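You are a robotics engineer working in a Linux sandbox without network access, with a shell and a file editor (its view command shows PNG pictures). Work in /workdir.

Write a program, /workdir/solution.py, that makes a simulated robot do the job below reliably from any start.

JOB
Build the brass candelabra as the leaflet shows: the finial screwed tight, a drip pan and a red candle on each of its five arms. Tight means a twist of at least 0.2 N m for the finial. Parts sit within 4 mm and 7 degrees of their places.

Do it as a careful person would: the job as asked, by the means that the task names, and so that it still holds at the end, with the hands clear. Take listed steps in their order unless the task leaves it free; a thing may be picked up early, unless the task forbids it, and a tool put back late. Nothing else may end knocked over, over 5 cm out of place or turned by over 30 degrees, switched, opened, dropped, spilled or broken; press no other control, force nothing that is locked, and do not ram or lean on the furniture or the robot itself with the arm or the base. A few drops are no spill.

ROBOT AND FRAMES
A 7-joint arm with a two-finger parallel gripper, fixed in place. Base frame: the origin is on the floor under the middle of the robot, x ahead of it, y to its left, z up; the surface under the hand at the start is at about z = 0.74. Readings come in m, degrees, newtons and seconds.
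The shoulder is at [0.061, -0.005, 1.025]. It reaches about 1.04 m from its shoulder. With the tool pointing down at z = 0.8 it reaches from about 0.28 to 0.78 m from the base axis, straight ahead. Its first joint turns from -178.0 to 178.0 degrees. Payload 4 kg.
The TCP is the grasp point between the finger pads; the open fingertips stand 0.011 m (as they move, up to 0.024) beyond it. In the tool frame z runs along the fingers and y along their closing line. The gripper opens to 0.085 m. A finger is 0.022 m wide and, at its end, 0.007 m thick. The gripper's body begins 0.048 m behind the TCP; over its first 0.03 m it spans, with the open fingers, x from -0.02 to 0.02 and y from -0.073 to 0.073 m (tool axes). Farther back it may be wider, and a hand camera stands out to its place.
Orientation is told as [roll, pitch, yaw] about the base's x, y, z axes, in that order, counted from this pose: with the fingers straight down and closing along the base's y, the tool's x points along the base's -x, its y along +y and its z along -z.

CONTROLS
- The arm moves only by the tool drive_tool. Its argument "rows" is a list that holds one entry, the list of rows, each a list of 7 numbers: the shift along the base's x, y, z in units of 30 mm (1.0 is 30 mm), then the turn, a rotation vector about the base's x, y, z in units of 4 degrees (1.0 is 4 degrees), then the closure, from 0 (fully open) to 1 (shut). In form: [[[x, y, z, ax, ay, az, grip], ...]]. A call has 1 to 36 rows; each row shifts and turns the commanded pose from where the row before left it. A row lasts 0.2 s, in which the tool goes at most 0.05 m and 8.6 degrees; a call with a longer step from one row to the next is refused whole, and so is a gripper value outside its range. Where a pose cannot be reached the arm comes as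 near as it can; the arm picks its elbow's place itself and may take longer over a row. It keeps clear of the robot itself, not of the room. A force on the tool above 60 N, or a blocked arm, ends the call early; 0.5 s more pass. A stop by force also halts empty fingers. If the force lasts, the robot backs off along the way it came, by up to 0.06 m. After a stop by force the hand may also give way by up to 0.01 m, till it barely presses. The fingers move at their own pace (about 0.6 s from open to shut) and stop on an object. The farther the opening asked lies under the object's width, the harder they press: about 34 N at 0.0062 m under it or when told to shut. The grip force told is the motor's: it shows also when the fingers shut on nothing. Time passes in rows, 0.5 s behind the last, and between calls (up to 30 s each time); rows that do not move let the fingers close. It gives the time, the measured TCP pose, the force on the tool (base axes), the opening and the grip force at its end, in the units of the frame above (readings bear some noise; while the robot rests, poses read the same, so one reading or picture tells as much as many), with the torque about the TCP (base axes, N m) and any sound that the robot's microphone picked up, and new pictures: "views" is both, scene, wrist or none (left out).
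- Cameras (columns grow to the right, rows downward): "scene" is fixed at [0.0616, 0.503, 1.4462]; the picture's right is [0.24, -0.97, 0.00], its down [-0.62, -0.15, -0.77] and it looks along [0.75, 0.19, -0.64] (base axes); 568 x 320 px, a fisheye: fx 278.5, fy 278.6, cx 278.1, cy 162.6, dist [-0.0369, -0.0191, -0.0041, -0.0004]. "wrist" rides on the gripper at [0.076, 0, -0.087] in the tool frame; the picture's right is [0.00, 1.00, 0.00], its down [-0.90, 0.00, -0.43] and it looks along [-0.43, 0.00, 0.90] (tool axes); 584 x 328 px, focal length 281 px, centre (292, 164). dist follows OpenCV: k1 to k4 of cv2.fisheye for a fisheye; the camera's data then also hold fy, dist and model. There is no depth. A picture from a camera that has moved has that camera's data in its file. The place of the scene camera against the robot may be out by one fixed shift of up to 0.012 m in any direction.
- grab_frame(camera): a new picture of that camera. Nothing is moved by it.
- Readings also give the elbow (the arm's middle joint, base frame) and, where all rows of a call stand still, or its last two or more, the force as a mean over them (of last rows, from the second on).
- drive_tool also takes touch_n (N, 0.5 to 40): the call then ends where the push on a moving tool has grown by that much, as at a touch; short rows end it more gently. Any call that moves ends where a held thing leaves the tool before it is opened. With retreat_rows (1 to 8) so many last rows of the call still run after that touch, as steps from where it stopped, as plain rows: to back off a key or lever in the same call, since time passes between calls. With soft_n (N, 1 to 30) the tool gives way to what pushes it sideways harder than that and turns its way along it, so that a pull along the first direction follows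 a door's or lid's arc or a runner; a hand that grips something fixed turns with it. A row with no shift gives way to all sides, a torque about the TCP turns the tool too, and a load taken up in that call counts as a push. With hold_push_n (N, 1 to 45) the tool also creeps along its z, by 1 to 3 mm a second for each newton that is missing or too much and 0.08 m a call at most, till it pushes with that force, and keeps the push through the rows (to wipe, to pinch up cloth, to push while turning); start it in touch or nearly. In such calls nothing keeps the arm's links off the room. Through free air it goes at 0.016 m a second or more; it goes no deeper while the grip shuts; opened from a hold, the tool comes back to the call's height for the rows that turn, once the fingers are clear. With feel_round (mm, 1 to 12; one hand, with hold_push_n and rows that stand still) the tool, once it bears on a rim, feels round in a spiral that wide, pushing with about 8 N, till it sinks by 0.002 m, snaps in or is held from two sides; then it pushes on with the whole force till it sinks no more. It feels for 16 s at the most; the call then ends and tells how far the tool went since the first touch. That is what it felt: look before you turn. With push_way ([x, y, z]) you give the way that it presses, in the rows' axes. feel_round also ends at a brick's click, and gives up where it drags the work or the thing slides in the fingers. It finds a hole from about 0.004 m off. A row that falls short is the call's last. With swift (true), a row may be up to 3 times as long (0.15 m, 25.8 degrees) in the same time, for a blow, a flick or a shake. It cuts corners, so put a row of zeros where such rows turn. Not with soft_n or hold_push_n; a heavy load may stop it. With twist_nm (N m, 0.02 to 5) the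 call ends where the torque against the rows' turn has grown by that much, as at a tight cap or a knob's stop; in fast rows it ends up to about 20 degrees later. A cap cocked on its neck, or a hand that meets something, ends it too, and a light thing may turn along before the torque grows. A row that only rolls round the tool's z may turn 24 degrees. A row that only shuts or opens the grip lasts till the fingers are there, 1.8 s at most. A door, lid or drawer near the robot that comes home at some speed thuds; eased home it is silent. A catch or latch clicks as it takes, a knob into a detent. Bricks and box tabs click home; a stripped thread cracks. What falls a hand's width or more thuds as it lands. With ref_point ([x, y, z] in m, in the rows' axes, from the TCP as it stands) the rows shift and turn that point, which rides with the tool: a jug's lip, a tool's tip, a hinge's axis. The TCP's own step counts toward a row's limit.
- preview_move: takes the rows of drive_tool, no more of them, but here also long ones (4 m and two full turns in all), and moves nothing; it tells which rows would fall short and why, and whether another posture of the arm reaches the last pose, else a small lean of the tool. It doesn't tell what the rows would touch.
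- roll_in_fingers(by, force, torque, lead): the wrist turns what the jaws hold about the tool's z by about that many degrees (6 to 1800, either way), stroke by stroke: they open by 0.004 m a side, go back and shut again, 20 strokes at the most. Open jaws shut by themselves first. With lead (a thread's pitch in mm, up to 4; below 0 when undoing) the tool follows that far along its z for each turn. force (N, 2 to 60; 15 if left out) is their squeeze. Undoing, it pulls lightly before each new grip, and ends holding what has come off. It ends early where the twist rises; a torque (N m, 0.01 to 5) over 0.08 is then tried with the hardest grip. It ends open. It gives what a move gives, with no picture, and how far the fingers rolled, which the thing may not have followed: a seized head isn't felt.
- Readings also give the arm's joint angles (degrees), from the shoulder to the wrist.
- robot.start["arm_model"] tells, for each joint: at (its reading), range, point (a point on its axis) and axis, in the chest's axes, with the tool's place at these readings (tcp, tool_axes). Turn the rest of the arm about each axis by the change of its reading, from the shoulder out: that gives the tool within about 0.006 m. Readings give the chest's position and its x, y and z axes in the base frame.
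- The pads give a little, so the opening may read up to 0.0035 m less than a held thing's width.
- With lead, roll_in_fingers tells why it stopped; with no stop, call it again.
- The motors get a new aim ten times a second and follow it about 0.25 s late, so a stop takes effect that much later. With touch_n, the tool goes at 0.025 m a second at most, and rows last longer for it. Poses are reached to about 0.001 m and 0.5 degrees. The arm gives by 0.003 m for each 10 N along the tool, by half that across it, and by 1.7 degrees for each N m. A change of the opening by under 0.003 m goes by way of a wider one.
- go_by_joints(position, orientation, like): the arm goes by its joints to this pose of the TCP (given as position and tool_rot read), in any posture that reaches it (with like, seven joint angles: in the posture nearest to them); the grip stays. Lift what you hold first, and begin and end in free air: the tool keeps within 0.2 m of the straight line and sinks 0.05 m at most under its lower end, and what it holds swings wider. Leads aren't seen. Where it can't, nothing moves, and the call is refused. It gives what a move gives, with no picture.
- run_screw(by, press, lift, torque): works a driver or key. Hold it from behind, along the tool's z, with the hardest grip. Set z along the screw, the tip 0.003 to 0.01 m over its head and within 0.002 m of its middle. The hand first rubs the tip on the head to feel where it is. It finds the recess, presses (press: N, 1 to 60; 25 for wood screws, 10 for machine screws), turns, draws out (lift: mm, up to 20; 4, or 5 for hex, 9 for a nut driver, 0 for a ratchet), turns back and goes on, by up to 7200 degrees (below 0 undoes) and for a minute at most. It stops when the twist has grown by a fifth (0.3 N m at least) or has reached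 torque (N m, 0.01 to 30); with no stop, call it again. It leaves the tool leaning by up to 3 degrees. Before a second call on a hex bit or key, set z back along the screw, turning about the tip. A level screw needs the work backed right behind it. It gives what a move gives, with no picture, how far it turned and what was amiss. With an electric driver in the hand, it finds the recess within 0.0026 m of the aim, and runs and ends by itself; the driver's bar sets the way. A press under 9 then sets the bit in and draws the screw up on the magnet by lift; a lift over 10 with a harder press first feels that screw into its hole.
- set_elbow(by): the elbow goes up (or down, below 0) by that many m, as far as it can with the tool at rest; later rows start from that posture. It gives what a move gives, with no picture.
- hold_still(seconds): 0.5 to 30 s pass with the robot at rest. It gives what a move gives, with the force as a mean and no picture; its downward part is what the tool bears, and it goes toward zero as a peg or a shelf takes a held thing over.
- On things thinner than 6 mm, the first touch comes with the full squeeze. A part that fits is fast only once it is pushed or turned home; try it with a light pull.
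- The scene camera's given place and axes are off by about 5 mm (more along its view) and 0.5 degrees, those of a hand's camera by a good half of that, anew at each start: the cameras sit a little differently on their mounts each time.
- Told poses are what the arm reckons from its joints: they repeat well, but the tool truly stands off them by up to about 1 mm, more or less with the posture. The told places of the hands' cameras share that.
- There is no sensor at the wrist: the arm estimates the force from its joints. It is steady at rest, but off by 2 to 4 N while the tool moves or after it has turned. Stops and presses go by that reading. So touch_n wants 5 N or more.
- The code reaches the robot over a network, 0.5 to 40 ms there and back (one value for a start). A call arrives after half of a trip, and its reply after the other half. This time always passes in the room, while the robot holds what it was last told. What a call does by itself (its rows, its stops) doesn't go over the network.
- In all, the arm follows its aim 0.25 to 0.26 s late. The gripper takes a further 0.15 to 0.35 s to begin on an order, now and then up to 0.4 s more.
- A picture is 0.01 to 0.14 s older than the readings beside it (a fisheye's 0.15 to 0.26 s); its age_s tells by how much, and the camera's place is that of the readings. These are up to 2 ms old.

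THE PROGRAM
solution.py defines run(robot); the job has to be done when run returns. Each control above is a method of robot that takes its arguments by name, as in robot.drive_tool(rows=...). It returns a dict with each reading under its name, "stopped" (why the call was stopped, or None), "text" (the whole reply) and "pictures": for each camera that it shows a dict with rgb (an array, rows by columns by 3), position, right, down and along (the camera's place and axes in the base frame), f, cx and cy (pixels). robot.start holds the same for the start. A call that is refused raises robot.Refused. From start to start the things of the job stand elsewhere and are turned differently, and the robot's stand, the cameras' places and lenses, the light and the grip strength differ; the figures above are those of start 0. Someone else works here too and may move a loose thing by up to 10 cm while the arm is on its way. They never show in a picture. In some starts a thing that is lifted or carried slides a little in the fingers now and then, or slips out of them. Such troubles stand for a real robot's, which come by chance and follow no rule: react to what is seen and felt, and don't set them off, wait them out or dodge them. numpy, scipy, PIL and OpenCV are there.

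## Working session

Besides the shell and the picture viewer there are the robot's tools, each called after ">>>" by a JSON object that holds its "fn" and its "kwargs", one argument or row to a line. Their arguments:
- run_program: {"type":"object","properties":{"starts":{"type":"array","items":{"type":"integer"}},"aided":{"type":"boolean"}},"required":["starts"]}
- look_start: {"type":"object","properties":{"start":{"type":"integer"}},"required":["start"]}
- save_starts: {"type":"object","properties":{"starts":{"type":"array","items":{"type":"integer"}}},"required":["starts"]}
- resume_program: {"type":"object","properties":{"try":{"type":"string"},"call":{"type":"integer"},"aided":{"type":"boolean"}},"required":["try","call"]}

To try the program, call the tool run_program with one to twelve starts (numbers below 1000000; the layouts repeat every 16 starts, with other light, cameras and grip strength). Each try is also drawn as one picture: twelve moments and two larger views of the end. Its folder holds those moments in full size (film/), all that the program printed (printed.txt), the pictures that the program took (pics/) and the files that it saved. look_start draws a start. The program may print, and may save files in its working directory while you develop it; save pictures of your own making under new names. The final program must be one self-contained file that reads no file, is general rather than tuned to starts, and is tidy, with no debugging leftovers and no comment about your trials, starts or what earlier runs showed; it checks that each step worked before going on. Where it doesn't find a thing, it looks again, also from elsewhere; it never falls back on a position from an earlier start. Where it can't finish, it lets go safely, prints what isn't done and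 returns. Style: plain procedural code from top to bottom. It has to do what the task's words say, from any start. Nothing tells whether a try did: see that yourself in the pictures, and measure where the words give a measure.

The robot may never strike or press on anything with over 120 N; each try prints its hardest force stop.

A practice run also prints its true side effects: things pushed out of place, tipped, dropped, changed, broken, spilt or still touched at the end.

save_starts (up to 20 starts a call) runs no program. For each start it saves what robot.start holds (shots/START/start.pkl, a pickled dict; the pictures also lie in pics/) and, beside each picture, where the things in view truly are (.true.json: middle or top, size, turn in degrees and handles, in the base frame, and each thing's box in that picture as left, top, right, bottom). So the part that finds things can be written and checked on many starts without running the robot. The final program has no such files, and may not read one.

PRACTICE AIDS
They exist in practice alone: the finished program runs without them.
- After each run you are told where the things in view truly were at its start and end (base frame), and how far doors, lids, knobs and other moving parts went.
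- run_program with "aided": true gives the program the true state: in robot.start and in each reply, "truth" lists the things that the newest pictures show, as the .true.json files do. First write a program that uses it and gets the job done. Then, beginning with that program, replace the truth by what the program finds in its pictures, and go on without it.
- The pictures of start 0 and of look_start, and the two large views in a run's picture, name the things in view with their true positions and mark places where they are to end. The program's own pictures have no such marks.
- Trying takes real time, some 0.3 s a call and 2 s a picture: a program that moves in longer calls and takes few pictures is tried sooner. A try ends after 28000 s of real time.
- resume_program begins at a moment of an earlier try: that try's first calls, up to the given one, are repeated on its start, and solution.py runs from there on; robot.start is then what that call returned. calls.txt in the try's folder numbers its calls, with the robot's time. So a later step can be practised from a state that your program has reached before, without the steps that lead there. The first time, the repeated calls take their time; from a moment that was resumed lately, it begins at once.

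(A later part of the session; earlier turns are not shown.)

```bash
cd /workdir; cat src/p6_grip.py
```

```text
# ---------------------------------------------------------------- gripping

# width, height of the fingers' lowest corner, height of the hold, and the leans of the hand that will do;
# for an arm this is the grip on its cup
GRIPS = dict(foot=(0.008, 0.155, 0.17, (25, 15)), thick=(0.0416, 0.009, 0.018, (25,)),
             hub=(0.0616, 0.004, 0.012, (25, 20)), cover=(0.0516, 0.0015, 0.006, (15, 20, 25)),
             slim=(0.0256, 0.018, 0.029, (20, 10, 30)), finial=(0.0264, 0.003, 0.009, (0,)),
             pan=(0.055, 0.0015, 0.007, (25, 20, 30)), candle=(0.0174, 0.062, 0.076, (5, 10, 15, 20, 25)),
             arm=(0.0266, 0.014, 0.023, (25, 10)))
PLAY = 0.015  # how much wider than a part the fingers open
ROOT_LEAN, ROOT_WIDTH, ROOT_HOLD = 50, 0.0119, np.array([0.003, 0, 0.006])  # the grip on an arm's root block


def tcp_for(corner, R, width):
    """Where the TCP is when the lowest corner of the fingers is at this point."""
    return corner + R @ (0.011, 0, -fingertip(width))


def grip_pose(kind, t, heading, lean):
    """The pose of the tool that holds an upright part with its axis in the middle of the pads."""
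    width, low, hold, _ = GRIPS[kind]
    slope, up = math.tan(math.radians(lean)) + 1e-6, hold - low
    ahead = (min(up / slope, 0.022 / math.cos(math.radians(lean)) - up * slope) - up * slope) / 2
    R = hand(heading, lean)
    return tcp_for(t + spin(heading) @ (-ahead, 0, low), R, width), R


def root_grip_pose(arm):
    R = arm["R"] @ hand(0, ROOT_LEAN)
    return tcp_for(arm["t"] + arm["R"] @ (0.005, 0, 0.002), R, ROOT_WIDTH), R


def best_grip(kind, t, things, leans=None):
    """The heading and lean that leave the hand most room round a part at t, and that room."""
    maps, cloud, best = margins(things), hand_skin(GRIPS[kind][0] + PLAY), (-np.inf, 0, 0, -1)
    for rank, lean in enumerate(leans or GRIPS[kind][3]):
        for heading in bearing(t) + np.arange(-150, 151, 10):
            p, R = grip_pose(kind, t, heading, lean)
            comfort = min(ease(p, R), ease(p + UP * (0.13 if kind == "candle" else 0.11), R))
            if comfort > 0:
                room = room_for(cloud @ R.T + p, maps)
                score = 1000 * room + min(comfort, 25) / 8 - abs(wrapped(heading - bearing(t))) / 50 - rank
                best = max(best, (score + 20 * (room > 0), heading, lean, room))
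    return best[1:]


def plan_pick(part, things, leans=None):
    heading, lean, room = best_grip(part["kind"], part["t"], things, leans)
    return heading, lean, room if room_for(body(part) + UP * 0.045, margins(things)[:1]) else 0


def confirm(part, give=FLAT):
    """Looks at a part from close by and takes over its place."""
    view = look()
    watch(view)
    seen = refitted(part, [view], give, 8)
    if W["stale"] or seen["share"] < 0.4:
        W["stale"] = True
        raise Trouble(f"things are no longer as they were round the {part['kind']}")
    part.update(seen)
    return view


def close_on(part, p, R, width, pivot, way=UP):
    """Comes in along way round the part and grips it at pivot, a point in its own axes."""
    go(p + way * 0.03, R)
    blocked = feel_to(p, R) > 0.003
    if not blocked:
        if np.linalg.norm(W["p"] - p) > 0.001:
            go(p, R)
        set_opening(0)
    if blocked or not width - 0.007 < W["opening"] < width + 0.003:
        W["stale"] = True
        set_opening(max(width + PLAY, W["opening"] + 0.005))
        go(p + way * 0.1, R, 0.02)
        raise Trouble(f"the fingers did not get hold of the {part['kind']}")
    aside = (part["t"] + part["R"] @ pivot - W["p"]) @ W["R"][:, 1]
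    hold = W["R"].T @ part["R"], (part["t"] - W["p"]) @ W["R"] - (0, aside, 0)
    part.update(state="held", hold=hold, pivot=pivot, hidden=(0, 0), purpose="mount")
    note(W["reply"])


def pick(part, leans=None):
    """Takes up a part that stands upright."""
    kind = part["kind"]
    width, _, hold, _ = GRIPS[kind]
    heading, lean, _ = plan_pick(part, others(part), leans)
    p, R = grip_pose(kind, part["t"], heading, lean)
    travel(p + UP * 0.075, R, width + PLAY, False)
    view = confirm(part)
    if kind == "hub":
        turn_to_sockets(part, [view])
        part.update(refitted(part, [view], (5, 5, 0, 0, 0, 5)))
    close_on(part, *grip_pose(kind, part["t"], heading, lean), width, UP * hold)
    part["lean"] = lean
    rise(0.035, 0.012)


def pick_arm(arm):
    """Takes an arm by its root block, levels it so that its peg is free, and draws it out of the rack."""
    p, R = root_grip_pose(arm)
    travel(p + UP * 0.07, R, 0.034, True)
    confirm(arm, (5, 5, 0.2, 0, 0.2, 3))
    close_on(arm, *root_grip_pose(arm), ROOT_WIDTH, ROOT_HOLD)
    peg = ARM_PEG.mean(0)
    p, R = pose_for(arm, spin(heading_of(arm["R"][:, 0]), 0.5), peg, arm["t"] + arm["R"] @ peg)
    go(p + UP * 0.002, R)
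    rise(0.026, 0.004)


def pose_for(part, R, point, target):
    """The pose of the tool that turns the held part to R and brings this point of it to target."""
    tool = R @ part["hold"][0].T
    return target - R @ point - tool @ part["hold"][1], tool


def upright(part, heading, axis=UP):
    """The held part's axes when it is set along axis and the hand faces heading."""
    R = spin(heading - facing(W["R"])) @ part["R"]
    across = np.cross(R[:, 2], axis)
    return turned(unit(across) * math.radians(angle_between(R[:, 2], axis))) @ R


def release(part, state, width=None):
    part["state"] = state
    set_opening(width or W["opening"] + PLAY)


def shifted_holds(part, view, pivot):
    """The likeliest poses of a held part that has turned and slid between the pads."""
    axes, guesses = W["R"], []
    shifts = np.mgrid[-15:16, 0:1, -15:16].reshape(3, -1).T / 1000 @ axes.T
    for pitch in range(-99, 100, 3) if part["kind"] == "arm" else range(-40, 41, 4):
        turn = turned(axes[:, 1] * math.radians(pitch))
        R, t = turn @ part["R"], pivot + turn @ (part["t"] - pivot)
        points, _, normal, _ = [e[::2] for e in sketch(dict(part, R=R, t=t), view)]
        score, count = sharpness(view, project(view, (t + shifts)[:, None] + points @ R.T), normal)
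        score = score / np.maximum(count, 0.6 * len(points)) - 2 * np.linalg.norm(shifts, axis=1)
        guesses.append((score.max() - min(abs(pitch), 40) / 1000, dict(part, R=R, t=t + shifts[score.argmax()])))
    return [refitted(guess, [view], (2, 0.3, 2, 0.2, 3, 0.2), 0, axes=axes, pivot=pivot)
            for _, guess in sorted(guesses, key=lambda guess: -guess[0])[:5]]


def study_hold(part, view):
    """Finds in the view how the part sits in the fingers; returns the view with the part masked out."""
    axes, kind = W["R"], part["kind"]
    pivot = part["t"] + part["R"] @ part["pivot"]
    length = match(part, view, 1.5)["count"] * (0.5 if kind == "arm" else 1)
    if part["purpose"] != "mount":
        unmoved = refitted(part, [view], (1.5, 0.3, 1.5, 2, 2, 2), 3, axes=axes, pivot=pivot)
    else:
        unmoved = refitted(part, [view], (1, 1, 0.1, 1, 1, 1) if kind in ("arm", "candle") else FLAT, 3, pivot=pivot)
    best = max([unmoved] + shifted_holds(part, view, pivot), key=lambda guess: 0.12 * (guess is unmoved) +
               guess["share"] * min(1.0, match(guess, view, 1.5)["count"] / length))
    part.update(R=best["R"], t=best["t"], share=best["share"], hold=(axes.T @ best["R"], (best["t"] - W["p"]) @ axes))
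    return without([part], view)


def show(part, p, R, back=0.0, aside=0.0, flipped=None):
    """Holds the part a little before its place, so that one picture has both, and sees how it sits in the fingers."""
    travel(p + spin(facing(R)) @ (-back, aside, 0), R, None, flipped)
    view = study_hold(part, look())
    watch(view)
    return view


# ---------------------------------------------------------------- setting things right

# the tilt from which a part rocks back onto its base, and the height from which it may be let go
STEADY = dict(foot=(5, 0.002), thick=(17, 0.003), slim=(17, 0.003), finial=(22, 0.004), candle=(5, 0.002),
              hub=(68, 0.02), cover=(74, 0.02), pan=(74, 0.02), arm=(-1, 0.002))


def free_place(cloud, poses, later=()):
    """The spot, axes and wrist posture with which points over the table have most room and the tool takes its poses.

    The later poses are for the wrist's usual posture.
    """
    things = [part for part in parts() if part["state"] != "held"]
    maps, cells = margins(things), map_cells()[::10, ::10].reshape(-1, 3)
    reach = gap(cells, W["shoulder"])
    worth = 10 * np.minimum(room_below(heights(things), -0.01)[cell_of(cells)], 0.075) - 0.4 * gap(cells, W["p"])
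    worth -= 9 * ((reach < 0.38) | (reach > 0.65)) + sum(0.5 * (gap(cells, foot["t"]) < 0.21) for foot in parts("foot"))
    options = []
    for k, heading, flipped in itertools.product(np.argsort(-worth)[:120], range(0, 360, 15), (False, True)):
        turn = spin(heading)
        comfort = min(ease(cells[k] + turn @ p + UP * up, turn @ R, flipped) for p, R in poses for up in (0, 0.1))
        if comfort > 0:
            comfort = min([comfort] + [ease(cells[k] + turn @ p, turn @ R) for p, R in later])
            room = room_for(cloud @ turn.T + cells[k], maps)
            score = worth[k] + 20 * room + min(comfort, 20) / 100 + (comfort > 0) - 0.1 * (flipped != W["flipped"])
            options += [(score, cells[k], turn, flipped)] * (room > 0)
    if not options:
        raise Trouble("there is no free place on the table")
    return max(options, key=lambda option: option[0])[1:]


def standing_turn(kind, hold, cloud):
    """The tool's axes (heading 0) in which a part so held stands most nearly upright, or None if it would fall over."""
    axis, points = hold[0][:, 2], skin(kind) @ hold[0].T + hold[1]
    exact = math.degrees(math.atan2(axis[0], -axis[2]))
    for lean in sorted([np.clip(exact, -45, 85), *range(-45, 86, 5)], key=lambda lean: abs(wrapped(lean - exact))):
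        if abs(wrapped(lean - exact)) > STEADY[kind][0]:
            return None
        R = hand(0, lean)
        if (points @ R[2]).min() - lowest(cloud, R) < STEADY[kind][1]:
            return R


def lowest(cloud, R):
    """How far under the TCP the hand reaches, with a margin that grows with the distance."""
    return (cloud @ R[2] - 0.05 * abs(cloud[:, 2])).min()


def resting_pose(part):
    """The tool's pose over a spot (heading 0) that stands the held part there or, failing that, lays it flat."""
    cloud, points = hand_skin(W["opening"]), skin(part["kind"]) @ part["hold"][0].T + part["hold"][1]
    R = standing_turn(part["kind"], part["hold"], cloud)
    if R is None:
        turns = [turned((roll, 0, 0)) @ hand(0, lean) for lean in range(-30, 61, 5) for roll in np.arange(-0.6, 0.7, 0.1)]
        R = min(turns, key=lambda R: np.ptp(points @ R[2]) + max((points @ R[2]).min() - lowest(cloud, R), 0) * 3 +
                0.01 * np.linalg.norm(R - hand(0, 15)))
    middle = R @ points.mean(0)
    return -np.r_[middle[:2], min((points @ R[2]).min(), lowest(cloud, R))], R


def put_down(part):
    """Stands or lays the held part on a free spot away from the candelabra."""
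    kind = part["kind"]
    part["purpose"] = "put down"
    p, R = resting_pose(part)
    axis = R @ part["hold"][0][:, 2]
    later = [(UP * 0.015, hand(heading_of(axis), -30))] * (abs(axis[2]) < 0.7 and kind not in ("hub", "cover", "pan"))
    cloud = np.vstack([hand_skin(W["opening"] + PLAY), skin(kind) @ part["hold"][0].T + part["hold"][1]])[::2] @ R.T + p
    spot, turn, flipped = free_place(cloud, [(p, R)], later)
    show(part, spot + turn @ p + UP * 0.04, turn @ R, flipped=flipped)
    p, R = resting_pose(part)
    p, R = spot + turn @ p, turn @ R
    go(p + UP * 0.015, R)
    feel_to(p, pushes=(8, 10))
    release(part, "loose")
    rise(0.08, 0.02)
    if angle_between(part["R"][:, 2], UP) < 5 and kind != "arm":
        part["t"], part["R"] = np.r_[part["t"][:2], W["table"]], spin(heading_of(part["R"][:, 0]))
    else:
        W["parts"] = others(part)
        if not inspect([kind], part["t"] + part["R"] @ middle_of(kind)):
            forget(part)


def sag_of(arm):
    """By how many degrees the arm has swung down in the fingers that hold its root."""
    along = hand(0, ROOT_LEAN) @ arm["hold"][0][:, 0]
    return -heading_of(along[::2])


def level_arm(arm):
    """Rolls the low end of an arm that has swung down on a free stretch of the table, which turns it back up."""
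    sags = np.arange(-1, min(sag_of(arm) + 12, 90), 2)
    bodies = [(skin("arm") - arm["pivot"]) @ spin(0, sag).T for sag in sags]
    high = np.array([-points[:, 2].min() for points in bodies])
    way = np.c_[np.cumsum(high) * math.radians(2) - 0.09, 0 * high, high]
    R = hand(0, ROOT_LEAN)
    tcps = way - R @ (arm["hold"][1] + arm["hold"][0] @ arm["pivot"])
    cloud = np.vstack([points[::3] + w for points, w in zip(bodies[::4], way[::4])] +
                      [hand_skin(ROOT_WIDTH)[::3] @ R.T + p for p in tcps[::12]])
    spot, turn, flipped = free_place(cloud, [(tcps[0], R), (tcps[-1], R)])
    tcps, R = spot + tcps @ turn.T, turn @ R
    travel(tcps[-1] + UP * 0.015, R, None, flipped)
    drive([(p, R) for p in tcps[::-1]] + [(tcps[0], R)] * 2, touch_n=25)
    level = R.T @ turn
    arm["hold"] = level, arm["hold"][1] + (arm["hold"][0] - level) @ arm["pivot"]
    rise(0.03, 0.015)


def odd_grips(part):
    """Grips across the axis of a part in any pose that keep the hand off the table: (worth, p, R, pivot, flipped)."""
    kind, width = part["kind"], GRIPS[part["kind"]][0]
    holds = dict(candle=(0.076, 0.06, 0.04, 0.02), pan=(0.007, 0.004)).get(kind, (GRIPS[kind][2],))
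    pads = [(0, 0.009), (0, 0.006), (0, 0.003), (0.007, 0.003), (-0.007, 0.003)]  # aside, and back from the tips
    floor = W["table"] + cv2.dilate(W["clutter"], disc(0.002))
    closed, found = hand_skin(width)[::2], []
    cloud = np.vstack([closed, hand_skin(min(width + PLAY, WIDEST))[::2]])
    first = heading_of(part["R"][2])
    for turn, lean in itertools.product(first + np.arange(0, 360, 15), range(-180, 180, 6)):
        R = part["R"] @ hand(turn, lean)
        if R[2, 2] > -0.3 or abs(R[2, 1]) > 0.55:
            continue
        for (i, hold), (j, (aside, back)) in itertools.product(enumerate(holds), enumerate(pads)):
            pivot = SHAPES[kind]["centre"] + UP * hold
            p = part["t"] + part["R"] @ pivot - R @ (aside, 0, fingertip(width) - back)
            comfort, flipped = max((min(ease(p, R, f), ease(p + UP * 0.1, R, f), 20) - 5 * f, f) for f in (False, True))
            points = cloud @ R.T + p
            x, y, z = ((body(part) - p) @ R).T
            wider = (abs(x) < 0.012) & (z < fingertip(width) + 0.001) & (abs(abs(y) - width / 2 - 0.0115) < 0.01)
            if comfort > 0 and not wider.any() and (points[:, 2] - 0.05 * abs(cloud[:, 2]) > floor[cell_of(points)]).all():
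                stands = -36 <= lean <= 66 if kind == "arm" else \
                    standing_turn(kind, (R.T @ part["R"], (part["t"] - p) @ R), closed) is not None
                worth = 8 * stands + comfort / 10 - 5 * abs(R[2, 1]) - i - min(j, 3) / 2 - abs(lean - 20) / 100
                found.append((worth, p, R, pivot, flipped))
    return sorted(found, key=lambda grip: -grip[0])


def plan_odd_grip(part):
    """The best of the odd grips, with a way in and out that is clear of the other parts."""
    cloud = hand_skin(min(GRIPS[part["kind"]][0] + PLAY, WIDEST))
    own, near = cKDTree(body(part)), cKDTree(np.vstack([body(other) for other in others(part)]))
    floor, maps, best = W["table"] + W["clutter"], margins(others(part))[:1], (-np.inf,)
    for worth, p, R, pivot, flipped in odd_grips(part):
        if worth + 5 < best[0]:
            break
        points = cloud @ R.T + p
        outward = [unit((p - foot["t"]) * [1, 1, 0]) for foot in parts("foot")]
        for rank, way in enumerate([UP, -R[:, 2]] + [unit(v + 0.25 * UP) for v in outward]):
            swept = np.vstack([points + way * s for s in np.arange(0, 0.101, 0.0125)])
            carried = np.vstack([body(part) + way * s for s in np.arange(0.0125, 0.101, 0.0125)])
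            room = near.query(swept, distance_upper_bound=0.012)[0].min(initial=0.012)
            free = (room > 0.004 and own.query(swept, distance_upper_bound=0.003)[0].min() > 0.003 and
                    (swept[:, 2] > floor[cell_of(swept)]).all() and ease(p + way * 0.1, R, flipped) > 0 and
                    room_for(np.vstack([points, body(part)]) + way * 0.1, maps))
            if free:
                snag = near.query(carried, distance_upper_bound=0.003)[0].min() < 0.003
                best = max(best, (worth + 400 * room - rank / 2 - 6 * snag, p, R, pivot, way, flipped), key=lambda b: b[0])
    if len(best) == 1:
        W["stale"] = True
        raise Trouble(f"there is no room to grip the {part['kind']}")
    return best[1:]


def pick_oddly(part, p, R, pivot, way, flipped):
    """Takes up a part that has fallen, or that stands where the usual grip has no room."""
    width = GRIPS[part["kind"]][0]
    travel(p + way * 0.1, R, width + PLAY, flipped)
    watch(look())
    if W["stale"]:
        raise Trouble(f"things are no longer as they were round the {part['kind']}")
    close_on(part, p, R, width, pivot, way)
    part["purpose"] = "put down"
    feel_to(p + way * 0.1, pushes=(10, 14))
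```

```bash
cd /workdir; cat src/p7_job.py
```

```text
# ---------------------------------------------------------------- the stem

def enter(p, R, depth, push, spiral):
    """From just above p, where the part meets its opening, goes in by depth; feels round if it bears on the rim."""
    settle(p + UP * 0.003, R)
    if feel_to(p - UP * depth, R, 0.003, (8, 8)) > 0.0015:
        drive([W["aim"]] * 2, hold_push_n=push, feel_round=spiral, push_way=[0, 0, -1])
        W["aim"] = W["p"], W["R"]
    return W["p"][2] < p[2] - depth + 0.0015


def sits(part, views, give):
    """Whether the views bear out that the part is where it is taken to be."""
    views = [view for view in views if match(part, view, 1.5)["sight"] > 0.3]
    if not views:
        return False
    seen = refitted(part, views, give)
    middle = middle_of(part["kind"])
    off = np.linalg.norm(seen["t"] - part["t"] + (seen["R"] - part["R"]) @ middle)
    if part["kind"] == "candle":
        head = np.array([spin(a) @ (0.005, 0, 0.09) for a in range(0, 360, 45)]) @ seen["R"].T + seen["t"]
        if np.mean([sample(view["wax"], project(view, head)) for view in views]) < 0.3:
            return False
    return off < 0.004 and seen["share"] > (0.25 if part["kind"] == "candle" else 0.4)


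def verify(part, R, t, give=(3, 3, 0, 0, 0, 0)):
    """Looks whether the part that was let go sits in its place, if need be from other sides as well."""
    view = look()
    watch(view)
    part.update(R=R, t=t)
    if not sits(part, [view], give) and not sits(part, look_round(t + R @ middle_of(part["kind"]), 3), give):
        forget(part)
        raise Trouble(f"the {part['kind']} is not in its place")


def entry_heading():
    """The way that the socket points which takes the next arm."""
    return bearing(the("foot")["t"]) - 18


def onto_rod(part, depth):
    """Brings the held part over the rod and threads it on by depth."""
    kind, foot = part["kind"], the("foot")
    heading = bearing(foot["t"])
    if kind == "hub":
        heading += wrapped(facing(W["R"]) + entry_heading() - heading_of(part["R"][:, 0]) - heading, 72)
    for _ in range(3):
        p, R = pose_for(part, upright(part, heading), np.zeros(3), foot["t"] + UP * (ROD_TOP + 0.02))
        find_rod([show(part, p, R, 0.09, flipped=False)])
        p, R = pose_for(part, upright(part, heading), np.zeros(3), foot["t"] + UP * ROD_TOP)
        off_axis = angle_between(R[:, 2], -UP) > 5 or abs(part["hold"][1][0]) > 0.003
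        if kind == "finial" and off_axis or ease(p, R) < -10:
            break
        go(p + UP * 0.02, R)
        if enter(p, R, depth, 8, 4):
            return
        rise(0.02)
    part["purpose"] = "put down"
    raise Trouble(f"the {kind} does not go onto the rod")


def stack(part):
    """Threads the held part onto the rod and lowers it to its seat."""
    kind, foot = part["kind"], the("foot")
    onto_rod(part, 0.008)
    seat = foot["t"] + UP * SEATS[kind]
    above = 0.004 if kind == "thick" else 0.001
    if feel_to(*pose_for(part, part["R"], np.zeros(3), seat + UP * above)) > 0.008:
        rise(foot["t"][2] + ROD_TOP + 0.02 - part["t"][2], 0.015)
        raise Trouble(f"the {kind} sticks on the rod")
    heading = heading_of(part["R"][:, 0])
    release(part, "mounted")
    rise(max(0.07, foot["t"][2] + ROD_TOP + 0.03 - W["p"][2]))
    verify(part, spin(heading), seat)
    foot["hidden"] = 0.024, SEATS[kind] + SHAPES[kind]["profile"][:, 1].max()


def roll(by, lead, calls):
    """Rolls the finial in the fingers, by so much at a call, until the robot tells of a stop, which it returns."""
    for _ in range(calls):
        stopped = note(W["robot"].roll_in_fingers(by=by, force=15, torque=0.3, lead=lead))["stopped"]
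        if stopped:
            break
    W["aim"], W["closure"] = (W["p"], W["R"]), 1 - W["opening"] / WIDEST
    return stopped or ""


def screw_on(finial):
    """Sets the finial on the rod's thread and rolls it in the fingers until it is tight on its seat."""
    onto_rod(finial, 0.004)
    seat = the("foot")["t"] + UP * SEATS["finial"]
    seated = pose_for(finial, finial["R"], np.zeros(3), seat)[0]
    finial["state"] = "mounted"
    for _ in range(3):
        stopped = roll(720, 1.25, 4)
        W["tight"] = "torque asked for" in stopped and W["p"][2] < seated[2] + 0.004
        if W["tight"]:
            break
        if stopped:
            roll(-360, -1.25, 1)
        elif W["p"][2] < seated[2]:
            go(seated + UP * 0.003)
    release(finial, "mounted", 0.045)
    rise(0.04)
    verify(finial, np.eye(3), seat)


# ---------------------------------------------------------------- the arms

def clear_sweep():
    """Moves the foot if the arms, as they go round, would meet something, or if it stands out of easy reach."""
    foot, cells = the("foot"), map_cells()
    things = parts(state="loose") + parts(state="fallen")
    top, reach = heights(things), gap(cells, W["shoulder"])
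    slack = np.min([room_below(top, 0.062) - 0.132, room_below(top, 0.098) - 0.147, 0.66 - reach, reach - 0.5], axis=0)
    if slack[cell_of(foot["t"])] >= 0:
        return
    floor, spots = room_below(top, -0.01), cells[gap(cells, foot["t"]) < 0.13]
    way = np.min([floor[cell_of(foot["t"] + (spots - foot["t"]) * s)] for s in (0.4, 0.7, 1)], axis=0)
    score = np.minimum(slack[cell_of(spots)], 0.008) + 3 * np.minimum(way - 0.075, 0) - 0.1 * gap(spots, foot["t"])
    spot = spots[score.argmax()]
    if gap(spot, foot["t"]) < 0.005:
        return
    heading, lean, _ = best_grip("foot", foot["t"], things)
    p, R = grip_pose("foot", foot["t"], heading, lean)
    before = spin(heading) @ (-0.06, 0, 0.07)
    travel(p + before, R, 0.04, False)
    find_rod([look()])
    p, R = grip_pose("foot", foot["t"], heading, lean)
    go(p + UP * 0.07)
    feel_to(p)
    set_opening(0)
    by = spot - foot["t"]
    rise(0.012, 0.004)
    go(W["aim"][0] + by, step=0.008)
    rise(-0.012, 0.003)
    set_opening(0.04)
    move_mounted(by)
    go(p + by + UP * 0.07)
    go(p + by + before)
    find_rod([look()])


def plan_arms():
    """Chooses how the arms will stand at the end, and returns the loose parts that they would shut in."""
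    foot, plans = the("foot"), []
    near = [p for p in parts(state="loose") if p["kind"] != "arm" and gap(p["t"], foot["t"]) < 0.22]
    for heading in entry_heading() + np.arange(-36, 36, 6):
        hub = dict(the("hub"), R=spin(heading))
        arms = [new_part("arm", *arm_place(hub, heading + 72 * k)[::-1]) for k in range(5)]
        pans = [new_part("pan", cup_point(arm, CUP_SEATS["pan"])) for arm in arms]
        rooms = [plan_pick(p, others(p) + arms + pans * (p["kind"] in CUP_SEATS))[2] for p in near]
        shut_in = [p for p, room in zip(near, rooms) if room < 0.008]
        plans.append((sum(5 if p["kind"] == "candle" else 1 for p in shut_in) - sum(rooms), heading, shut_in))
    _, W["final heading"], shut_in = min(plans, key=lambda plan: plan[0])
    return [p for p in shut_in if p["kind"] != "candle"]


def turn_about_rod(angle, up=0.0):
    """Swings the tool about the rod."""
    (p, R), centre = W["aim"], the("foot")["t"]
    steps = np.linspace(0, 1, 2 + int(abs(angle) / 6))[1:]
    drive([(centre + spin(angle * s) @ (p - centre) + UP * up * s, spin(angle * s) @ R) for s in steps])


def turn_hub(angle):
    """Turns the hub by the cup of one of its arms, in as many swings as it takes."""
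    centre, swings = the("foot")["t"], math.ceil(abs(angle) / 55 - 0.05)
    maps, cloud = margins(parts(state="loose")), hand_skin(0.045)
    for swing in [angle / max(swings, 1)] * swings:
        options = []
        for arm, turn in itertools.product(parts("arm", "mounted"), (-90, -60, 60, 90, 120, 150, 180, 210, 240, 0)):
            heading = heading_of(arm["R"][:, 0]) + turn
            p, R = grip_pose("arm", cup_point(arm, 0), heading, 20)
            poses = [(centre + spin(swing * s) @ (p - centre), spin(swing * s) @ R) for s in (0, 0.5, 1)]
            if all(room_for(cloud @ B.T + q, maps) for q, B in poses):
                options.append((min(ease(q + UP * up, B) for q, B in poses for up in (0, 0.07)), heading, arm))
        comfort, heading, arm = max(options, key=lambda option: option[0], default=(0, 0, None))
        if comfort <= 0:
            raise Trouble("no cup is in reach to turn the hub by")
        p, R = grip_pose("arm", cup_point(arm, 0), heading, 20)
        travel(p + UP * 0.07, R, 0.045, False)
        find_cup(arm, look())
        if feel_to(*grip_pose("arm", cup_point(arm, 0), heading, 20)) > 0.003:
            W["stale"] = True
            raise Trouble("the fingers met something on their way to a cup")
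        set_opening(0)
        turn_about_rod(swing)
        move_mounted(0, swing)
        set_opening(0.045)
        rise(0.07)
    study_candelabra()


def turn_to_socket(heading):
    """The least turn of the hub that makes a free socket point to heading."""
    return min([wrapped(heading - heading_of(R[:, 0])) for R, _ in open_places("arm")], key=abs)


def hover_arm(arm):
    """Holds the arm before the free socket and sees both; sets the arm level again if it has swung down."""
    for _ in range(4):
        R, t = arm_place(the("hub"), entry_heading())
        p, tool = root_grip_pose(dict(R=R, t=t))
        view = show(arm, p + UP * 0.115, tool, 0.11, 0.06, True)
        if -12 < sag_of(arm) < 7 and arm["share"] > 0.4:
            find_rod([view])
            find_hub(view)
            return
        if sag_of(arm) > 0:
            level_arm(arm)
    arm["purpose"] = "put down"
    raise Trouble("an arm sits askew in the fingers")


def plug_in(arm):
    """Plugs the arm, held by its root, into the free socket, and by it turns the hub on for the next."""
    hub = the("hub")
    for _ in range(3):
        hover_arm(arm)
        R, t = arm_place(hub, entry_heading())
        p, tool = pose_for(arm, R, PEG_TIP, t + R @ (PEG_TIP * [1, 1, 0]))
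        settle(p + UP * 0.095, tool)
        if feel_to(p + UP * 0.007) < 0.004 and enter(p, tool, 0.006, 5, 3):
            if feel_to(*pose_for(arm, R, np.zeros(3), t + UP * 0.001)) < 0.004:
                break
        go(p + UP * 0.11, step=0.015)
    else:
        arm["purpose"] = "put down"
        raise Trouble("an arm does not go into its socket")
    heading = heading_of(R[:, 0])
    last = len(parts("arm", "mounted")) == 4
    angle = wrapped(W["final heading"] - heading, 72) if last else entry_heading() - 72 - heading
    turn_about_rod(angle)
    move_mounted(0, angle)
    release(arm, "mounted", 0.017)
    rise(0.025)
    turn_about_rod(-angle, 0.03)
    rise(0.06)
    set_opening(0.07)
    seat_arms()
    verify(arm, arm["R"], arm["t"], (0.5, 0.5, 0.5, 0, 1, 3))


def plan_socket(hold):
    """The heading of the socket, and the wrist's posture, in which an arm so held by its cup goes in most easily."""
    hub, options = the("hub"), []
    maps, cloud = margins(parts(state="loose"))[1:], hand_skin(0.045)
    for heading, flipped in itertools.product(range(0, 360, 6), (False, True)):
        R = spin(heading)
        p, tool = pose_for(dict(hold=hold), R, np.zeros(3), hub["t"] + R @ SOCKET)
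        comfort = min(ease(p + UP * up, tool, flipped) for up in (0, 0.11))
        if comfort > 3 and room_for(cloud @ tool.T + p, maps):
            options.append((min(comfort, 20) - abs(turn_to_socket(heading)) / 20 - 5 * flipped, heading, flipped))
    return max(options)[1:] if options else None


def fetch_fallen_arm(arm):
    """Takes up a fallen arm by its cup; if it can be plugged in so, a free socket is first turned to suit."""
    p, R, pivot, way, flipped = plan_odd_grip(arm)
    hold = R.T @ arm["R"], (arm["t"] - p) @ R
    tool = hold[0].T
    socket = plan_socket(hold) if tool[2, 2] < -0.4 and tool[2, 0] > -0.6 and abs(tool[0, 1]) > 0.8 else None
    if socket and parts("arm", "mounted"):
        turn_hub(turn_to_socket(socket[0]))
    pick_oddly(arm, p, R, pivot, way, flipped)
    if socket and abs(turn_to_socket(socket[0])) < 15:
        arm.update(purpose="plug in by the cup", socket=socket)


def see_peg(arm, heading):
    """Looks at the arm that is held by its cup and at the hub; returns the socket and the peg's depth in it."""
    view = look()
    arm.update(refitted(arm, [view], (0.5, 0.5, 0.5, 1, 1, 1), 2, pivot=arm["t"] + arm["R"] @ arm["pivot"]))
    arm["hold"] = W["R"].T @ arm["R"], (arm["t"] - W["p"]) @ W["R"]
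    find_hub(without([arm], view))
    R, t = arm_place(the("hub"), heading)
    return R, t, t[2] - (arm["t"] + arm["R"] @ PEG_TIP)[2]


def plug_in_by_cup(arm):
    """Plugs in an arm that is held by its cup. That grip bears little push, so the eye takes the place of touch."""
    heading, flipped = arm["socket"]
    R, t = arm_place(the("hub"), heading)
    find_rod([show(arm, *pose_for(arm, R, np.zeros(3), t + UP * 0.06), 0.03, 0, flipped)])
    for _ in range(3):
        for above in (0.012, 0.003):
            settle(*pose_for(arm, R, PEG_TIP, t + R @ (PEG_TIP * [1, 1, 0]) + UP * above))
            R, t, _ = see_peg(arm, heading)
        p, tool = pose_for(arm, R, PEG_TIP, t + R @ (PEG_TIP * [1, 1, 0]))
        spiral = [(p + spin(a) @ (a / 600000, 0, -0.0025), tool) for a in range(0, 901, 45)]
        drive([(p + UP * 0.002, tool), (p, tool)] + spiral + [(p - UP * 0.004, tool), (p - UP * 0.007, tool)])
        R, t, depth = see_peg(arm, heading)
        if depth > 0.004:
            break
    else:
        rise(0.04, 0.01)
        arm["purpose"] = "put down"
        raise Trouble("a fallen arm does not go into its socket")
    feel_to(*pose_for(arm, R @ spin(0, 1), np.zeros(3), t), 0.003, (8, 8))
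    release(arm, "mounted")
    rise(0.07)
    seat_arms()
    verify(arm, arm["R"], arm["t"], (0.5, 0.5, 0.5, 0, 1, 3))
    if len(parts("arm", "mounted")) == 5:
        turn_hub(wrapped(W["final heading"] - heading_of(R[:, 0]), 72))


def fetch_arm():
    """Takes the outermost arm from the rack; arms that have fallen come last."""
    clear_sweep()
    if not parts("arm", "mounted"):
        for part in plan_arms():
            pick_any(part)
            put_down(part)
    racked = parts("arm", "loose")
    if not racked:
        return fetch_fallen_arm(parts("arm", "fallen")[0])
    if abs(turn_to_socket(entry_heading())) > 20 and parts("arm", "mounted"):
        turn_hub(turn_to_socket(entry_heading()))
    middle = W["holders"]["bar"][1] if "bar" in W["holders"] else racked[0]["t"]
    pick_arm(max(racked, key=lambda arm: gap(arm["t"], middle) - 0.05 * gap(arm["t"], the("foot")["t"])))


# ---------------------------------------------------------------- pans and candles

def next_cup(kind):
    """The farthest arm that still lacks a part of this kind."""
    return max(bare_arms(kind), key=lambda arm: gap(cup_point(arm, 0), W["shoulder"]))


def grip_at_cup(kind, lean):
    """The heading of the hand at the next cup, and the room that it has there."""
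    arm = next_cup(kind)
    cup = cup_point(arm, CUP_SEATS[kind])
    things = [p for p in parts() if p["state"] != "held" and p is not arm and
              (p["state"] != "mounted" or gap(p["t"], cup) > 0.03)]
    return best_grip(kind, cup, things, [lean])[::2]


def onto_cup(part):
    """Sets the held pan over, or the held candle into, the next cup that has none."""
    kind = part["kind"]
    arm, seat = next_cup(kind), CUP_SEATS[kind]
    heading = grip_at_cup(kind, part["lean"])[0]
    for _ in range(3):
        p, R = pose_for(part, upright(part, heading), np.zeros(3), cup_point(arm, CUP_RIM))
        find_cup(arm, show(part, p + UP * 0.025, R, 0.055, 0 if kind == "pan" else 0.03, False))
        p, R = pose_for(part, upright(part, heading, arm["R"][:, 2]), np.zeros(3), cup_point(arm, CUP_RIM))
        go(p + UP * 0.025, R)
        if enter(p, R, 0.006, 5, 3):
            if feel_to(*pose_for(part, part["R"], np.zeros(3), cup_point(arm, seat + 0.001)), pushes=(8, 10, 10)) < 0.004:
                break
        go(p + UP * 0.025, step=0.015)
    else:
        part["purpose"] = "put down"
        raise Trouble(f"a {kind} does not go onto its cup")
    release(part, "mounted")
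    rise(0.06)
    part["hidden"] = (-1, 0.025) if kind == "candle" else (0, 0)
    verify(part, arm["R"], cup_point(arm, seat), (3, 3, 0, 2, 2, 0))


# ---------------------------------------------------------------- the job

ORDER = ("thick", "hub", "arm", "cover", "slim", "finial", "pan", "candle")
NAMES = dict(thick="thick baluster", hub="hub", arm="arms", cover="hub cover", slim="slim baluster", finial="finial",
             pan="drip pans", candle="candles")


def pick_any(part, leans=None):
    """Takes up a part in the usual grip if it stands upright and there is room for that, else in any grip."""
    if part["state"] == "loose" and plan_pick(part, others(part), leans)[2] > 0:
        pick(part, leans)
    else:
        pick_oddly(part, *plan_odd_grip(part))


def in_the_way(arm):
    """Whether a fallen arm would hinder the mounting of the others, or be shut in by them."""
    points = body(arm)
    touches = cKDTree(np.vstack([body(other) for other in others(arm)])).query(points)[0].min() < 0.005
    return touches or points[:, 2].max() > W["table"] + 0.05 or gap(cup_point(arm, 0), the("foot")["t"]) < 0.14


def fetch(kind):
    """Takes up the next part of this kind, or first of all one that has fallen."""
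    if W["stale"]:
        survey()
    if not parts("foot") or len(parts(kind, "mounted")) == len(parts(kind)) < COUNT[kind]:
        W["stale"] = True
        raise Trouble(f"no {kind if parts('foot') else 'foot'} is to be seen")
    the("foot")["state"] = "mounted"
    fallen = [part for part in parts(state="fallen") if part["kind"] != "arm" or in_the_way(part)]
    if fallen:
        return pick_any(fallen[0])
    if len(parts(kind, "mounted")) == COUNT[kind]:
        return
    if kind == "arm":
        return fetch_arm()
    if kind == "thick":
        clear_sweep()
    if kind in ("cover", "pan") and not parts(kind, "mounted"):
        study_candelabra()
    leans = [lean for lean in GRIPS[kind][3] if kind not in CUP_SEATS or grip_at_cup(kind, lean)[1] > 0]
    pick_any(max(parts(kind, "loose"), key=lambda part: min(plan_pick(part, others(part), leans)[2], 0.012) -
                 0.001 * gap(part["t"], the("foot")["t"])), leans)


def place(part):
    """Does with the held part what it was taken up for."""
    if part["purpose"] == "put down":
        put_down(part)
    elif part["purpose"] == "plug in by the cup":
        plug_in_by_cup(part)
    else:
        dict(arm=plug_in, finial=screw_on, pan=onto_cup, candle=onto_cup).get(part["kind"], stack)(part)


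def mount_all(kind):
    """Mounts the parts of this kind, with some tries to spare; tells whether all are on."""
    for _ in range(COUNT[kind] + 10):
        if len(parts(kind, "mounted")) == COUNT[kind] and not parts(state="held"):
            break
        try:
            if not parts(state="held"):
                fetch(kind)
            for part in parts(state="held"):
                place(part)
        except Trouble as trouble:
            print(f"Trying again: {trouble}.")
    return len(parts(kind, "mounted")) == COUNT[kind]


def check_work():
    """Looks the finished candelabra over; a pan or candle that is not in its place counts as missing again."""
    views = study_candelabra()
    for part in parts("pan") + parts("candle"):
        give = (3, 3, 0.5, 3, 3, 0)
        if not sits(part, views, give) and not sits(part, look_round(part["t"] + middle_of(part["kind"]), 3), give):
            forget(part)
    return not missing()


def leave():
    """Sets down what is still held and lifts the open hand clear."""
    try:
        for part in parts(state="held"):
            put_down(part)
    except Trouble:
        for part in parts(state="held"):
            feel_to(W["p"] - UP * (body(part)[:, 2].min() - W["table"]))
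            release(part, "fallen")
    set_opening(max(W["opening"], 0.04))
    go(np.r_[W["p"][:2], max(W["p"][2], W["table"] + 0.3)])


def run(robot):
    picture = robot.start["pictures"]["wrist"]
    W.update(robot=robot, parts=[], skins={}, holders={}, dropped=set(), fix=np.zeros(6), table=0.74, tone=None,
             closure=0.0, flipped=False, calibrated=False, stale=True, tight=False,
             clutter=np.zeros((MAP_CELLS, MAP_CELLS), np.float32), bare=np.zeros((MAP_CELLS, MAP_CELLS), bool))
    note(robot.start)
    W["aim"] = W["p"], W["R"]
    W["shoulder"] = np.array(robot.start["chest position"]) + np.array(robot.start["arm_model"]["point"][0]) * [1, 1, 0]
    W["mount"] = (picture["position"] - W["p"]) @ camera_axes(picture)
    W["lens"], W["sight"] = (picture["position"] - W["p"]) @ W["R"], picture["along"] @ W["R"]
    try:
        go(np.r_[W["p"][:2], max(W["p"][2], 1.07)])
        for _ in range(3):
            if not all(mount_all(kind) for kind in ORDER) or check_work():
                break
    except (Trouble, robot.Refused) as trouble:
        print(f"Stopping: {trouble}.")
    leave()
    undone = [f"{NAMES[kind]} ({len(parts(kind, 'mounted'))} of {COUNT[kind]} on)" for kind in ORDER
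              if len(parts(kind, "mounted")) < COUNT[kind]] + ["tightening the finial"] * (not W["tight"])
    print("Not done: " + ", ".join(undone) if undone else "The candelabra is built.")
```

```bash
cd /workdir; cat src/z_debug.py; cat dev.py; cat ed.py lg.sh sh.py; cat t14.py; cat t15.py
```

```text
# ---- development wrappers
import pickle, time, functools
np.set_printoptions(precision=1, suppress=True, linewidth=200)
LOG = open('log.txt', 'w'); D = dict(n=0, depth=0, t0=time.time())
NAMES = dict(foot='foot', thick='thick', hub='socket hub', cover='cover', slim='slim', finial='finial', pan='pan', candle='dinner candle', arm='candelabra arm')
CENTRE = dict(foot=(0,0,.097), thick=(0,0,.0275), hub=(0,0,.011), cover=(0,0,.0055), slim=(0,0,.0225), finial=(0,0,.021), pan=(0,0,.0053), candle=(0,0,.055), arm=(.0575,0,-.006))
def log(*a):
    print(f"{W['reply']['time_s']:6.1f}" if 'reply' in W else '', ' ' * D['depth'], *a, file=LOG, flush=True)
def vs_truth(p):
    c = p['t'] + p['R'] @ CENTRE[p['kind']]
    T = [t for t in D.get('truth') or [] if NAMES[p['kind']] in t['name']]
    if not T: return 'no truth'
    t = min(T, key=lambda t: np.linalg.norm(c - t['centre']))
    return f"err {(c - t['centre']) * 1000} tilt {angle_between(p['R'][:, 2], UP):.1f}/{t['tilt']} yaw {heading_of(p['R'][:, 0]):.1f}/{t['yaw']}"
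def brief(x):
    if isinstance(x, dict): return x.get('kind', 'view')
    if isinstance(x, np.ndarray): return str(x * 1000) if x.ndim == 1 else f'h{facing(x):.0f}/l{angle_between(x[:, 2], -UP):.0f}'
    if isinstance(x, (list, tuple)): return '[' + ','.join(brief(y) for y in x[:5]) + ']'
    return f'{x:.4g}' if isinstance(x, float) else str(x)
def traced(name, after=None, enter=True):
    f = globals()[name]
    def g(*a, **k):
        if enter: log('>', name, *[brief(x) for x in a])
        D['depth'] += 1; D.setdefault('stack', []).append(name)
        try: r = f(*a, **k)
        except Trouble as e:
            log('!!', name, e, 'w', W['opening']); raise
        finally: D['depth'] -= 1; D['stack'].pop()
        if after: log('<', name, after(r, *a))
        return r
    globals()[name] = g
_note = note
def note(r):
    if r is not W.get('reply'):
        D['calls'] = D.get('calls', 0) + 1
        extra = [l for l in r['text'].split('\n') if any(w in l for w in ('heard', 'stopped', 'went since', 'rolled', 'short'))]
        W['reply'] = r
        if extra: log('   #', D['calls'] - 1, ' | '.join(extra)[:200], 'F', r['force'], 'w', r['grip_width'])
    return _note(r)
_look = look
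def look():
    v = _look(); D['n'] += 1; D['truth'] = W['reply'].get('truth'); name = f"{D['n']:03d}_{'_'.join(D['stack'][-2:])}"
    slim = lambda p: {k: x for k, x in p.items() if k not in ('views', 'pan', 'candle')}
    pickle.dump(dict(pic=W['reply']['pictures']['wrist'], p=W['p'], R=W['R'], w=W['opening'], truth=D['truth'], parts=[slim(p) for p in parts()],
                     W={k: W[k] for k in ('fix', 'table', 'tone', 'mount', 'shoulder', 'closure')}), open(name + '.pkl', 'wb'))
    log('look', name, 'call', D['calls'] - 1, 'q', np.array(W['reply']['joint angles']).round().astype(int)); return v
err = lambda p: f"miss {(W['p'] - p) * 1000} F {W['reply']['force']}"
for n in ('mount_next', 'pick', 'pick_arm', 'put_down', 'stack', 'screw_on', 'plug_in', 'onto_cup', 'clear_sweep', 'regain', 'flip_wrist'): traced(n)
traced('survey', lambda r: f"fix {W['fix'][:3] * 1000} {np.degrees(W['fix'][3:]) * 10} table {W['table']:.4f} missing {missing()}")
traced('study_cups', lambda r: ' '.join(f"{a['share']:.2f} {vs_truth(a)};" for a in parts('arm', 'mounted')))
traced('plan_arms', lambda r: f"{W['final heading']:.0f} {brief(r)}", False)
traced('travel', None); traced('show', None, False)
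traced('confirm', lambda r, p, *a: f"{p['share']:.2f} {vs_truth(p)}", False)
traced('close_on', lambda r, p, q, *a: f"w {W['opening']} {err(q)}", False)
traced('study_hold', lambda r, p, v: f"{p['share']:.2f} {vs_truth(p)} hold {p['hold'][1] * 1000} w {W['opening']}", False)
traced('find_rod', lambda r, v: f"{the('foot')['t'] * 1000} {agreement(the('foot'), v):.2f} {vs_truth(the('foot'))}", False)
traced('find_hub', lambda r, v: f"{the('hub')['share']:.2f} off rod {(the('hub')['t'] - the('foot')['t']) * 1000} {vs_truth(the('hub'))}", False)
traced('find_cup', lambda r, a, v: f"{a['share']:.2f} cup {cup_point(a, CUP_RIM) * 1000} {vs_truth(a)}", False)
traced('verify', lambda r, p, *a: f"{r['share']:.2f} {(r['t'] - p['t']) * 1000} {vs_truth(r)}", False)
traced('enter', lambda r, p, *a: f"{r} {err(p)}", False)
traced('settle', lambda r, p, *a: err(p), False)
traced('feel_to', lambda r, p, *a: err(p), False)
_watch = watch
def watch(view):
    gone = [(p['kind'], p['t']) for p in parts(state='loose') if is_gone(p, view)]
    if gone: log('GONE', gone)
    _watch(view)
_run = run
def run(robot):
    D['stack'] = []
    _run(robot); log('end; real', round(time.time() - D['t0']), 'cpu', round(time.process_time()))
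    print('mounted', len(parts(state='mounted')), 'tight', W['tight'], 'time', W['reply']['time_s'])
import pickle,glob,time,sys,os
_src=''.join(open(f).read() for f in sorted(glob.glob('/workdir/src/p[0-9]*.py')))
exec(compile(_src,'prog','exec'))
np.set_printoptions(precision=2,suppress=True,linewidth=200)
def reset(start=None):
    W.clear(); W.update(parts=[],skins={},fix=np.zeros(6),table=0.74,tone=None,mount=None)
    q=start['pictures']['wrist']; W['mount']=(np.array(q['position'])-start['position'])@camera_axes(q)
def load(f):
    d=pickle.load(open(f,'rb')); v=make_view(d['pic'],d['p'],d['R'],d['w']); v['d']=d; v['name']=f.split('/')[-1][:-4]; return v
def start_of(s): return pickle.load(open(f'/workdir/shots/{s}/start.pkl','rb'))
def draw(v,ps,sc=2,box=None,mask=True,key='rgb'):
    im=v['rgb'][:,:,::-1]*1.2 if key=='rgb' else np.dstack([v[key]*255]*3)
    if mask: im=im+(1-v['clear'][...,None])*[50,0,0]
    im=np.clip(im,0,255).astype(np.uint8); x0,y0,x1,y1=box or (0,0,584,328)
    M=np.array([[sc,0,-x0*sc+(sc-1)/2],[0,sc,-y0*sc+(sc-1)/2]],np.float32); im=cv2.warpAffine(im,M,(int((x1-x0)*sc),int((y1-y0)*sc)),flags=cv2.INTER_CUBIC)
    for p in ps:
        _,px,n,b=sketch(p,v)
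        for q,bb in zip(px,b):
            q=M@np.r_[q,1]
            if abs(q).max()<5000: cv2.circle(im,(int(round(q[0]*8)),int(round(q[1]*8))),7,(255,0,255) if bb else (255,255,0),-1,cv2.LINE_AA,3)
    cv2.putText(im,v.get('name',''),(3,14),0,0.5,(0,255,255),1); return im
def zoom(v,p,size=400,extra=(),pad=6):
    px=project(v,body(p)); c=(px.min(0)+px.max(0))/2; h=np.ptp(px,axis=0).max()/2+pad
    return cv2.resize(draw(v,[p,*extra],size/2/h,(c[0]-h,c[1]-h,c[0]+h,c[1]+h)),(size,size))
def tile(ims,cols,out='/workdir/v/t.png'):
    h=max(i.shape[0] for i in ims); w=max(i.shape[1] for i in ims)
    ims=[cv2.copyMakeBorder(i,0,h-i.shape[0],0,w-i.shape[1],0) for i in ims]
    while len(ims)%cols: ims.append(np.zeros((h,w,3),np.uint8))
    cv2.imwrite(out,np.vstack([np.hstack(ims[i:i+cols]) for i in range(0,len(ims),cols)]))
NAMES=dict(foot='foot',thick='thick',hub='socket hub',cover='cover',slim='slim',finial='finial',pan='pan',candle='dinner candle',arm='candelabra arm')
def truths(views,kind):
    out=[]
    for v in views:
        for t in v['d']['truth'] or []:
            if NAMES[kind] in t['name'] and not any(np.linalg.norm(np.array(t['centre'])-o['centre'])<0.003 for o in out): out.append(t)
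    return out
def recall(f):
    """load a debug pickle: sets W, returns the view"""
    f=glob.glob(f'/workdir/runs/{f}*.pkl')[0] if not f.endswith('.pkl') else f
    d=pickle.load(open(f,'rb')); skins=W.get('skins',{}); W.clear(); W.update(d['W'],parts=d['parts'],skins=skins,p=d['p'],R=d['R'],opening=d['w'],clutter=np.zeros((MAP_CELLS,MAP_CELLS),np.float32),stale=False)
    v=make_view(d['pic'],d['p'],d['R'],d['w']); v['d']=d; v['name']=f.split('/')[-2][:3]+'/'+f.split('/')[-1][:-4]; return v
def sub(f,a,b,n=1):
    f='/workdir/src/'+f; s=open(f).read(); assert s.count(a)>=1,(f,a); assert n==0 or s.count(a)==1,('many',f,a); open(f,'w').write(s.replace(a,b))
def cut(f,start,end,new):
    """replace from start (incl) to end (excl)"""
    f='/workdir/src/'+f; s=open(f).read(); i=s.index(start); j=s.index(end,i+1) if end else len(s); open(f,'w').write(s[:i]+new+s[j:])
# usage: lg.sh run from to
grep -v '> travel\|< show' /workdir/runs/$1/log.txt | awk -v a=${2:-0} -v b=${3:-99999} '$1>=a && $1<=b' | sed 's/  */ /g; s/stopped in row \([0-9]*\): the force on the tool changed.*F/TOUCH \1 F/; s/ call / c/; s/look \([0-9]*\)_[a-z_]*/pic\1/' | cut -c1-${4:-170}
from dev import *
# sh.py run cols scale n1 n2 ...   (n- : no overlay)
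ims=[]
for n in sys.argv[4:]:
    v=recall(f"{sys.argv[1]}/{int(n.rstrip('-')):03d}"); ims.append(draw(v,[] if n.endswith('-') else parts(),float(sys.argv[3]),mask=False))
tile(ims,int(sys.argv[2]))
from dev import *
import collections
out=collections.defaultdict(list); ims=[]
for f in sorted(glob.glob('runs/013_start*/*mount_next_plug_in.pkl')):
    v=recall(f); seat_arms()
    a=min(parts('arm','mounted'),key=lambda a:np.linalg.norm(a['t']+a['R']@a['hold'][0].T@-a['hold'][1]-W['p'])*0+abs(wrapped(heading_of(a['R'][:,0])-entry_heading()+60)))
    s=refitted(a,[v],(0.5,0.5,0.5,0,1,3)); m=middle_of('arm')
    print(f[5:20],len(parts('arm','mounted')),f"sight {match(a,v,1.5)['sight']:.2f} share {s['share']:.2f} off {1000*np.linalg.norm(s['t']-a['t']+(s['R']-a['R'])@m):.1f}",sits(a,[v],(0.5,0.5,0.5,0,1,3)))
    if 'start1/' in f or 'start3/' in f and len(ims)<6: ims.append(draw(v,[a],1.2,mask=False))
tile(ims,2)
import pickle,glob,sys,numpy as np
np.set_printoptions(precision=1,suppress=True,linewidth=200)
for d in sorted(glob.glob(f'runs/{sys.argv[1]}_start*')):
    last=None
    for f in sorted(glob.glob(d+'/*.pkl')):
        T=pickle.load(open(f,'rb'))['truth'] or []
        hub=[t for t in T if 'socket hub' in t['name']]; arms=[t for t in T if 'candelabra arm' in t['name'] and t['centre'][2]>0.83 and t['centre'][2]<0.86]
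        if hub and len(arms)==5: last=f,hub[0],arms
    if last:
        f,hub,arms=last; c=np.array(hub['centre'])
        rel=[(a['yaw']-hub['yaw']+36)%72-36 for a in arms]
        pos=[]
        for a in arms:
            v=np.array(a['centre'])-c; ang=(np.degrees(np.arctan2(v[1],v[0]))-hub['yaw']+36)%72-36; pos.append(np.radians(ang)*np.hypot(*v[:2])*1000)
        print(f[5:32],'yaw',np.array(rel),'side mm',np.array(pos),'tilt',[a['tilt'] for a in arms],hub['tilt'])
```

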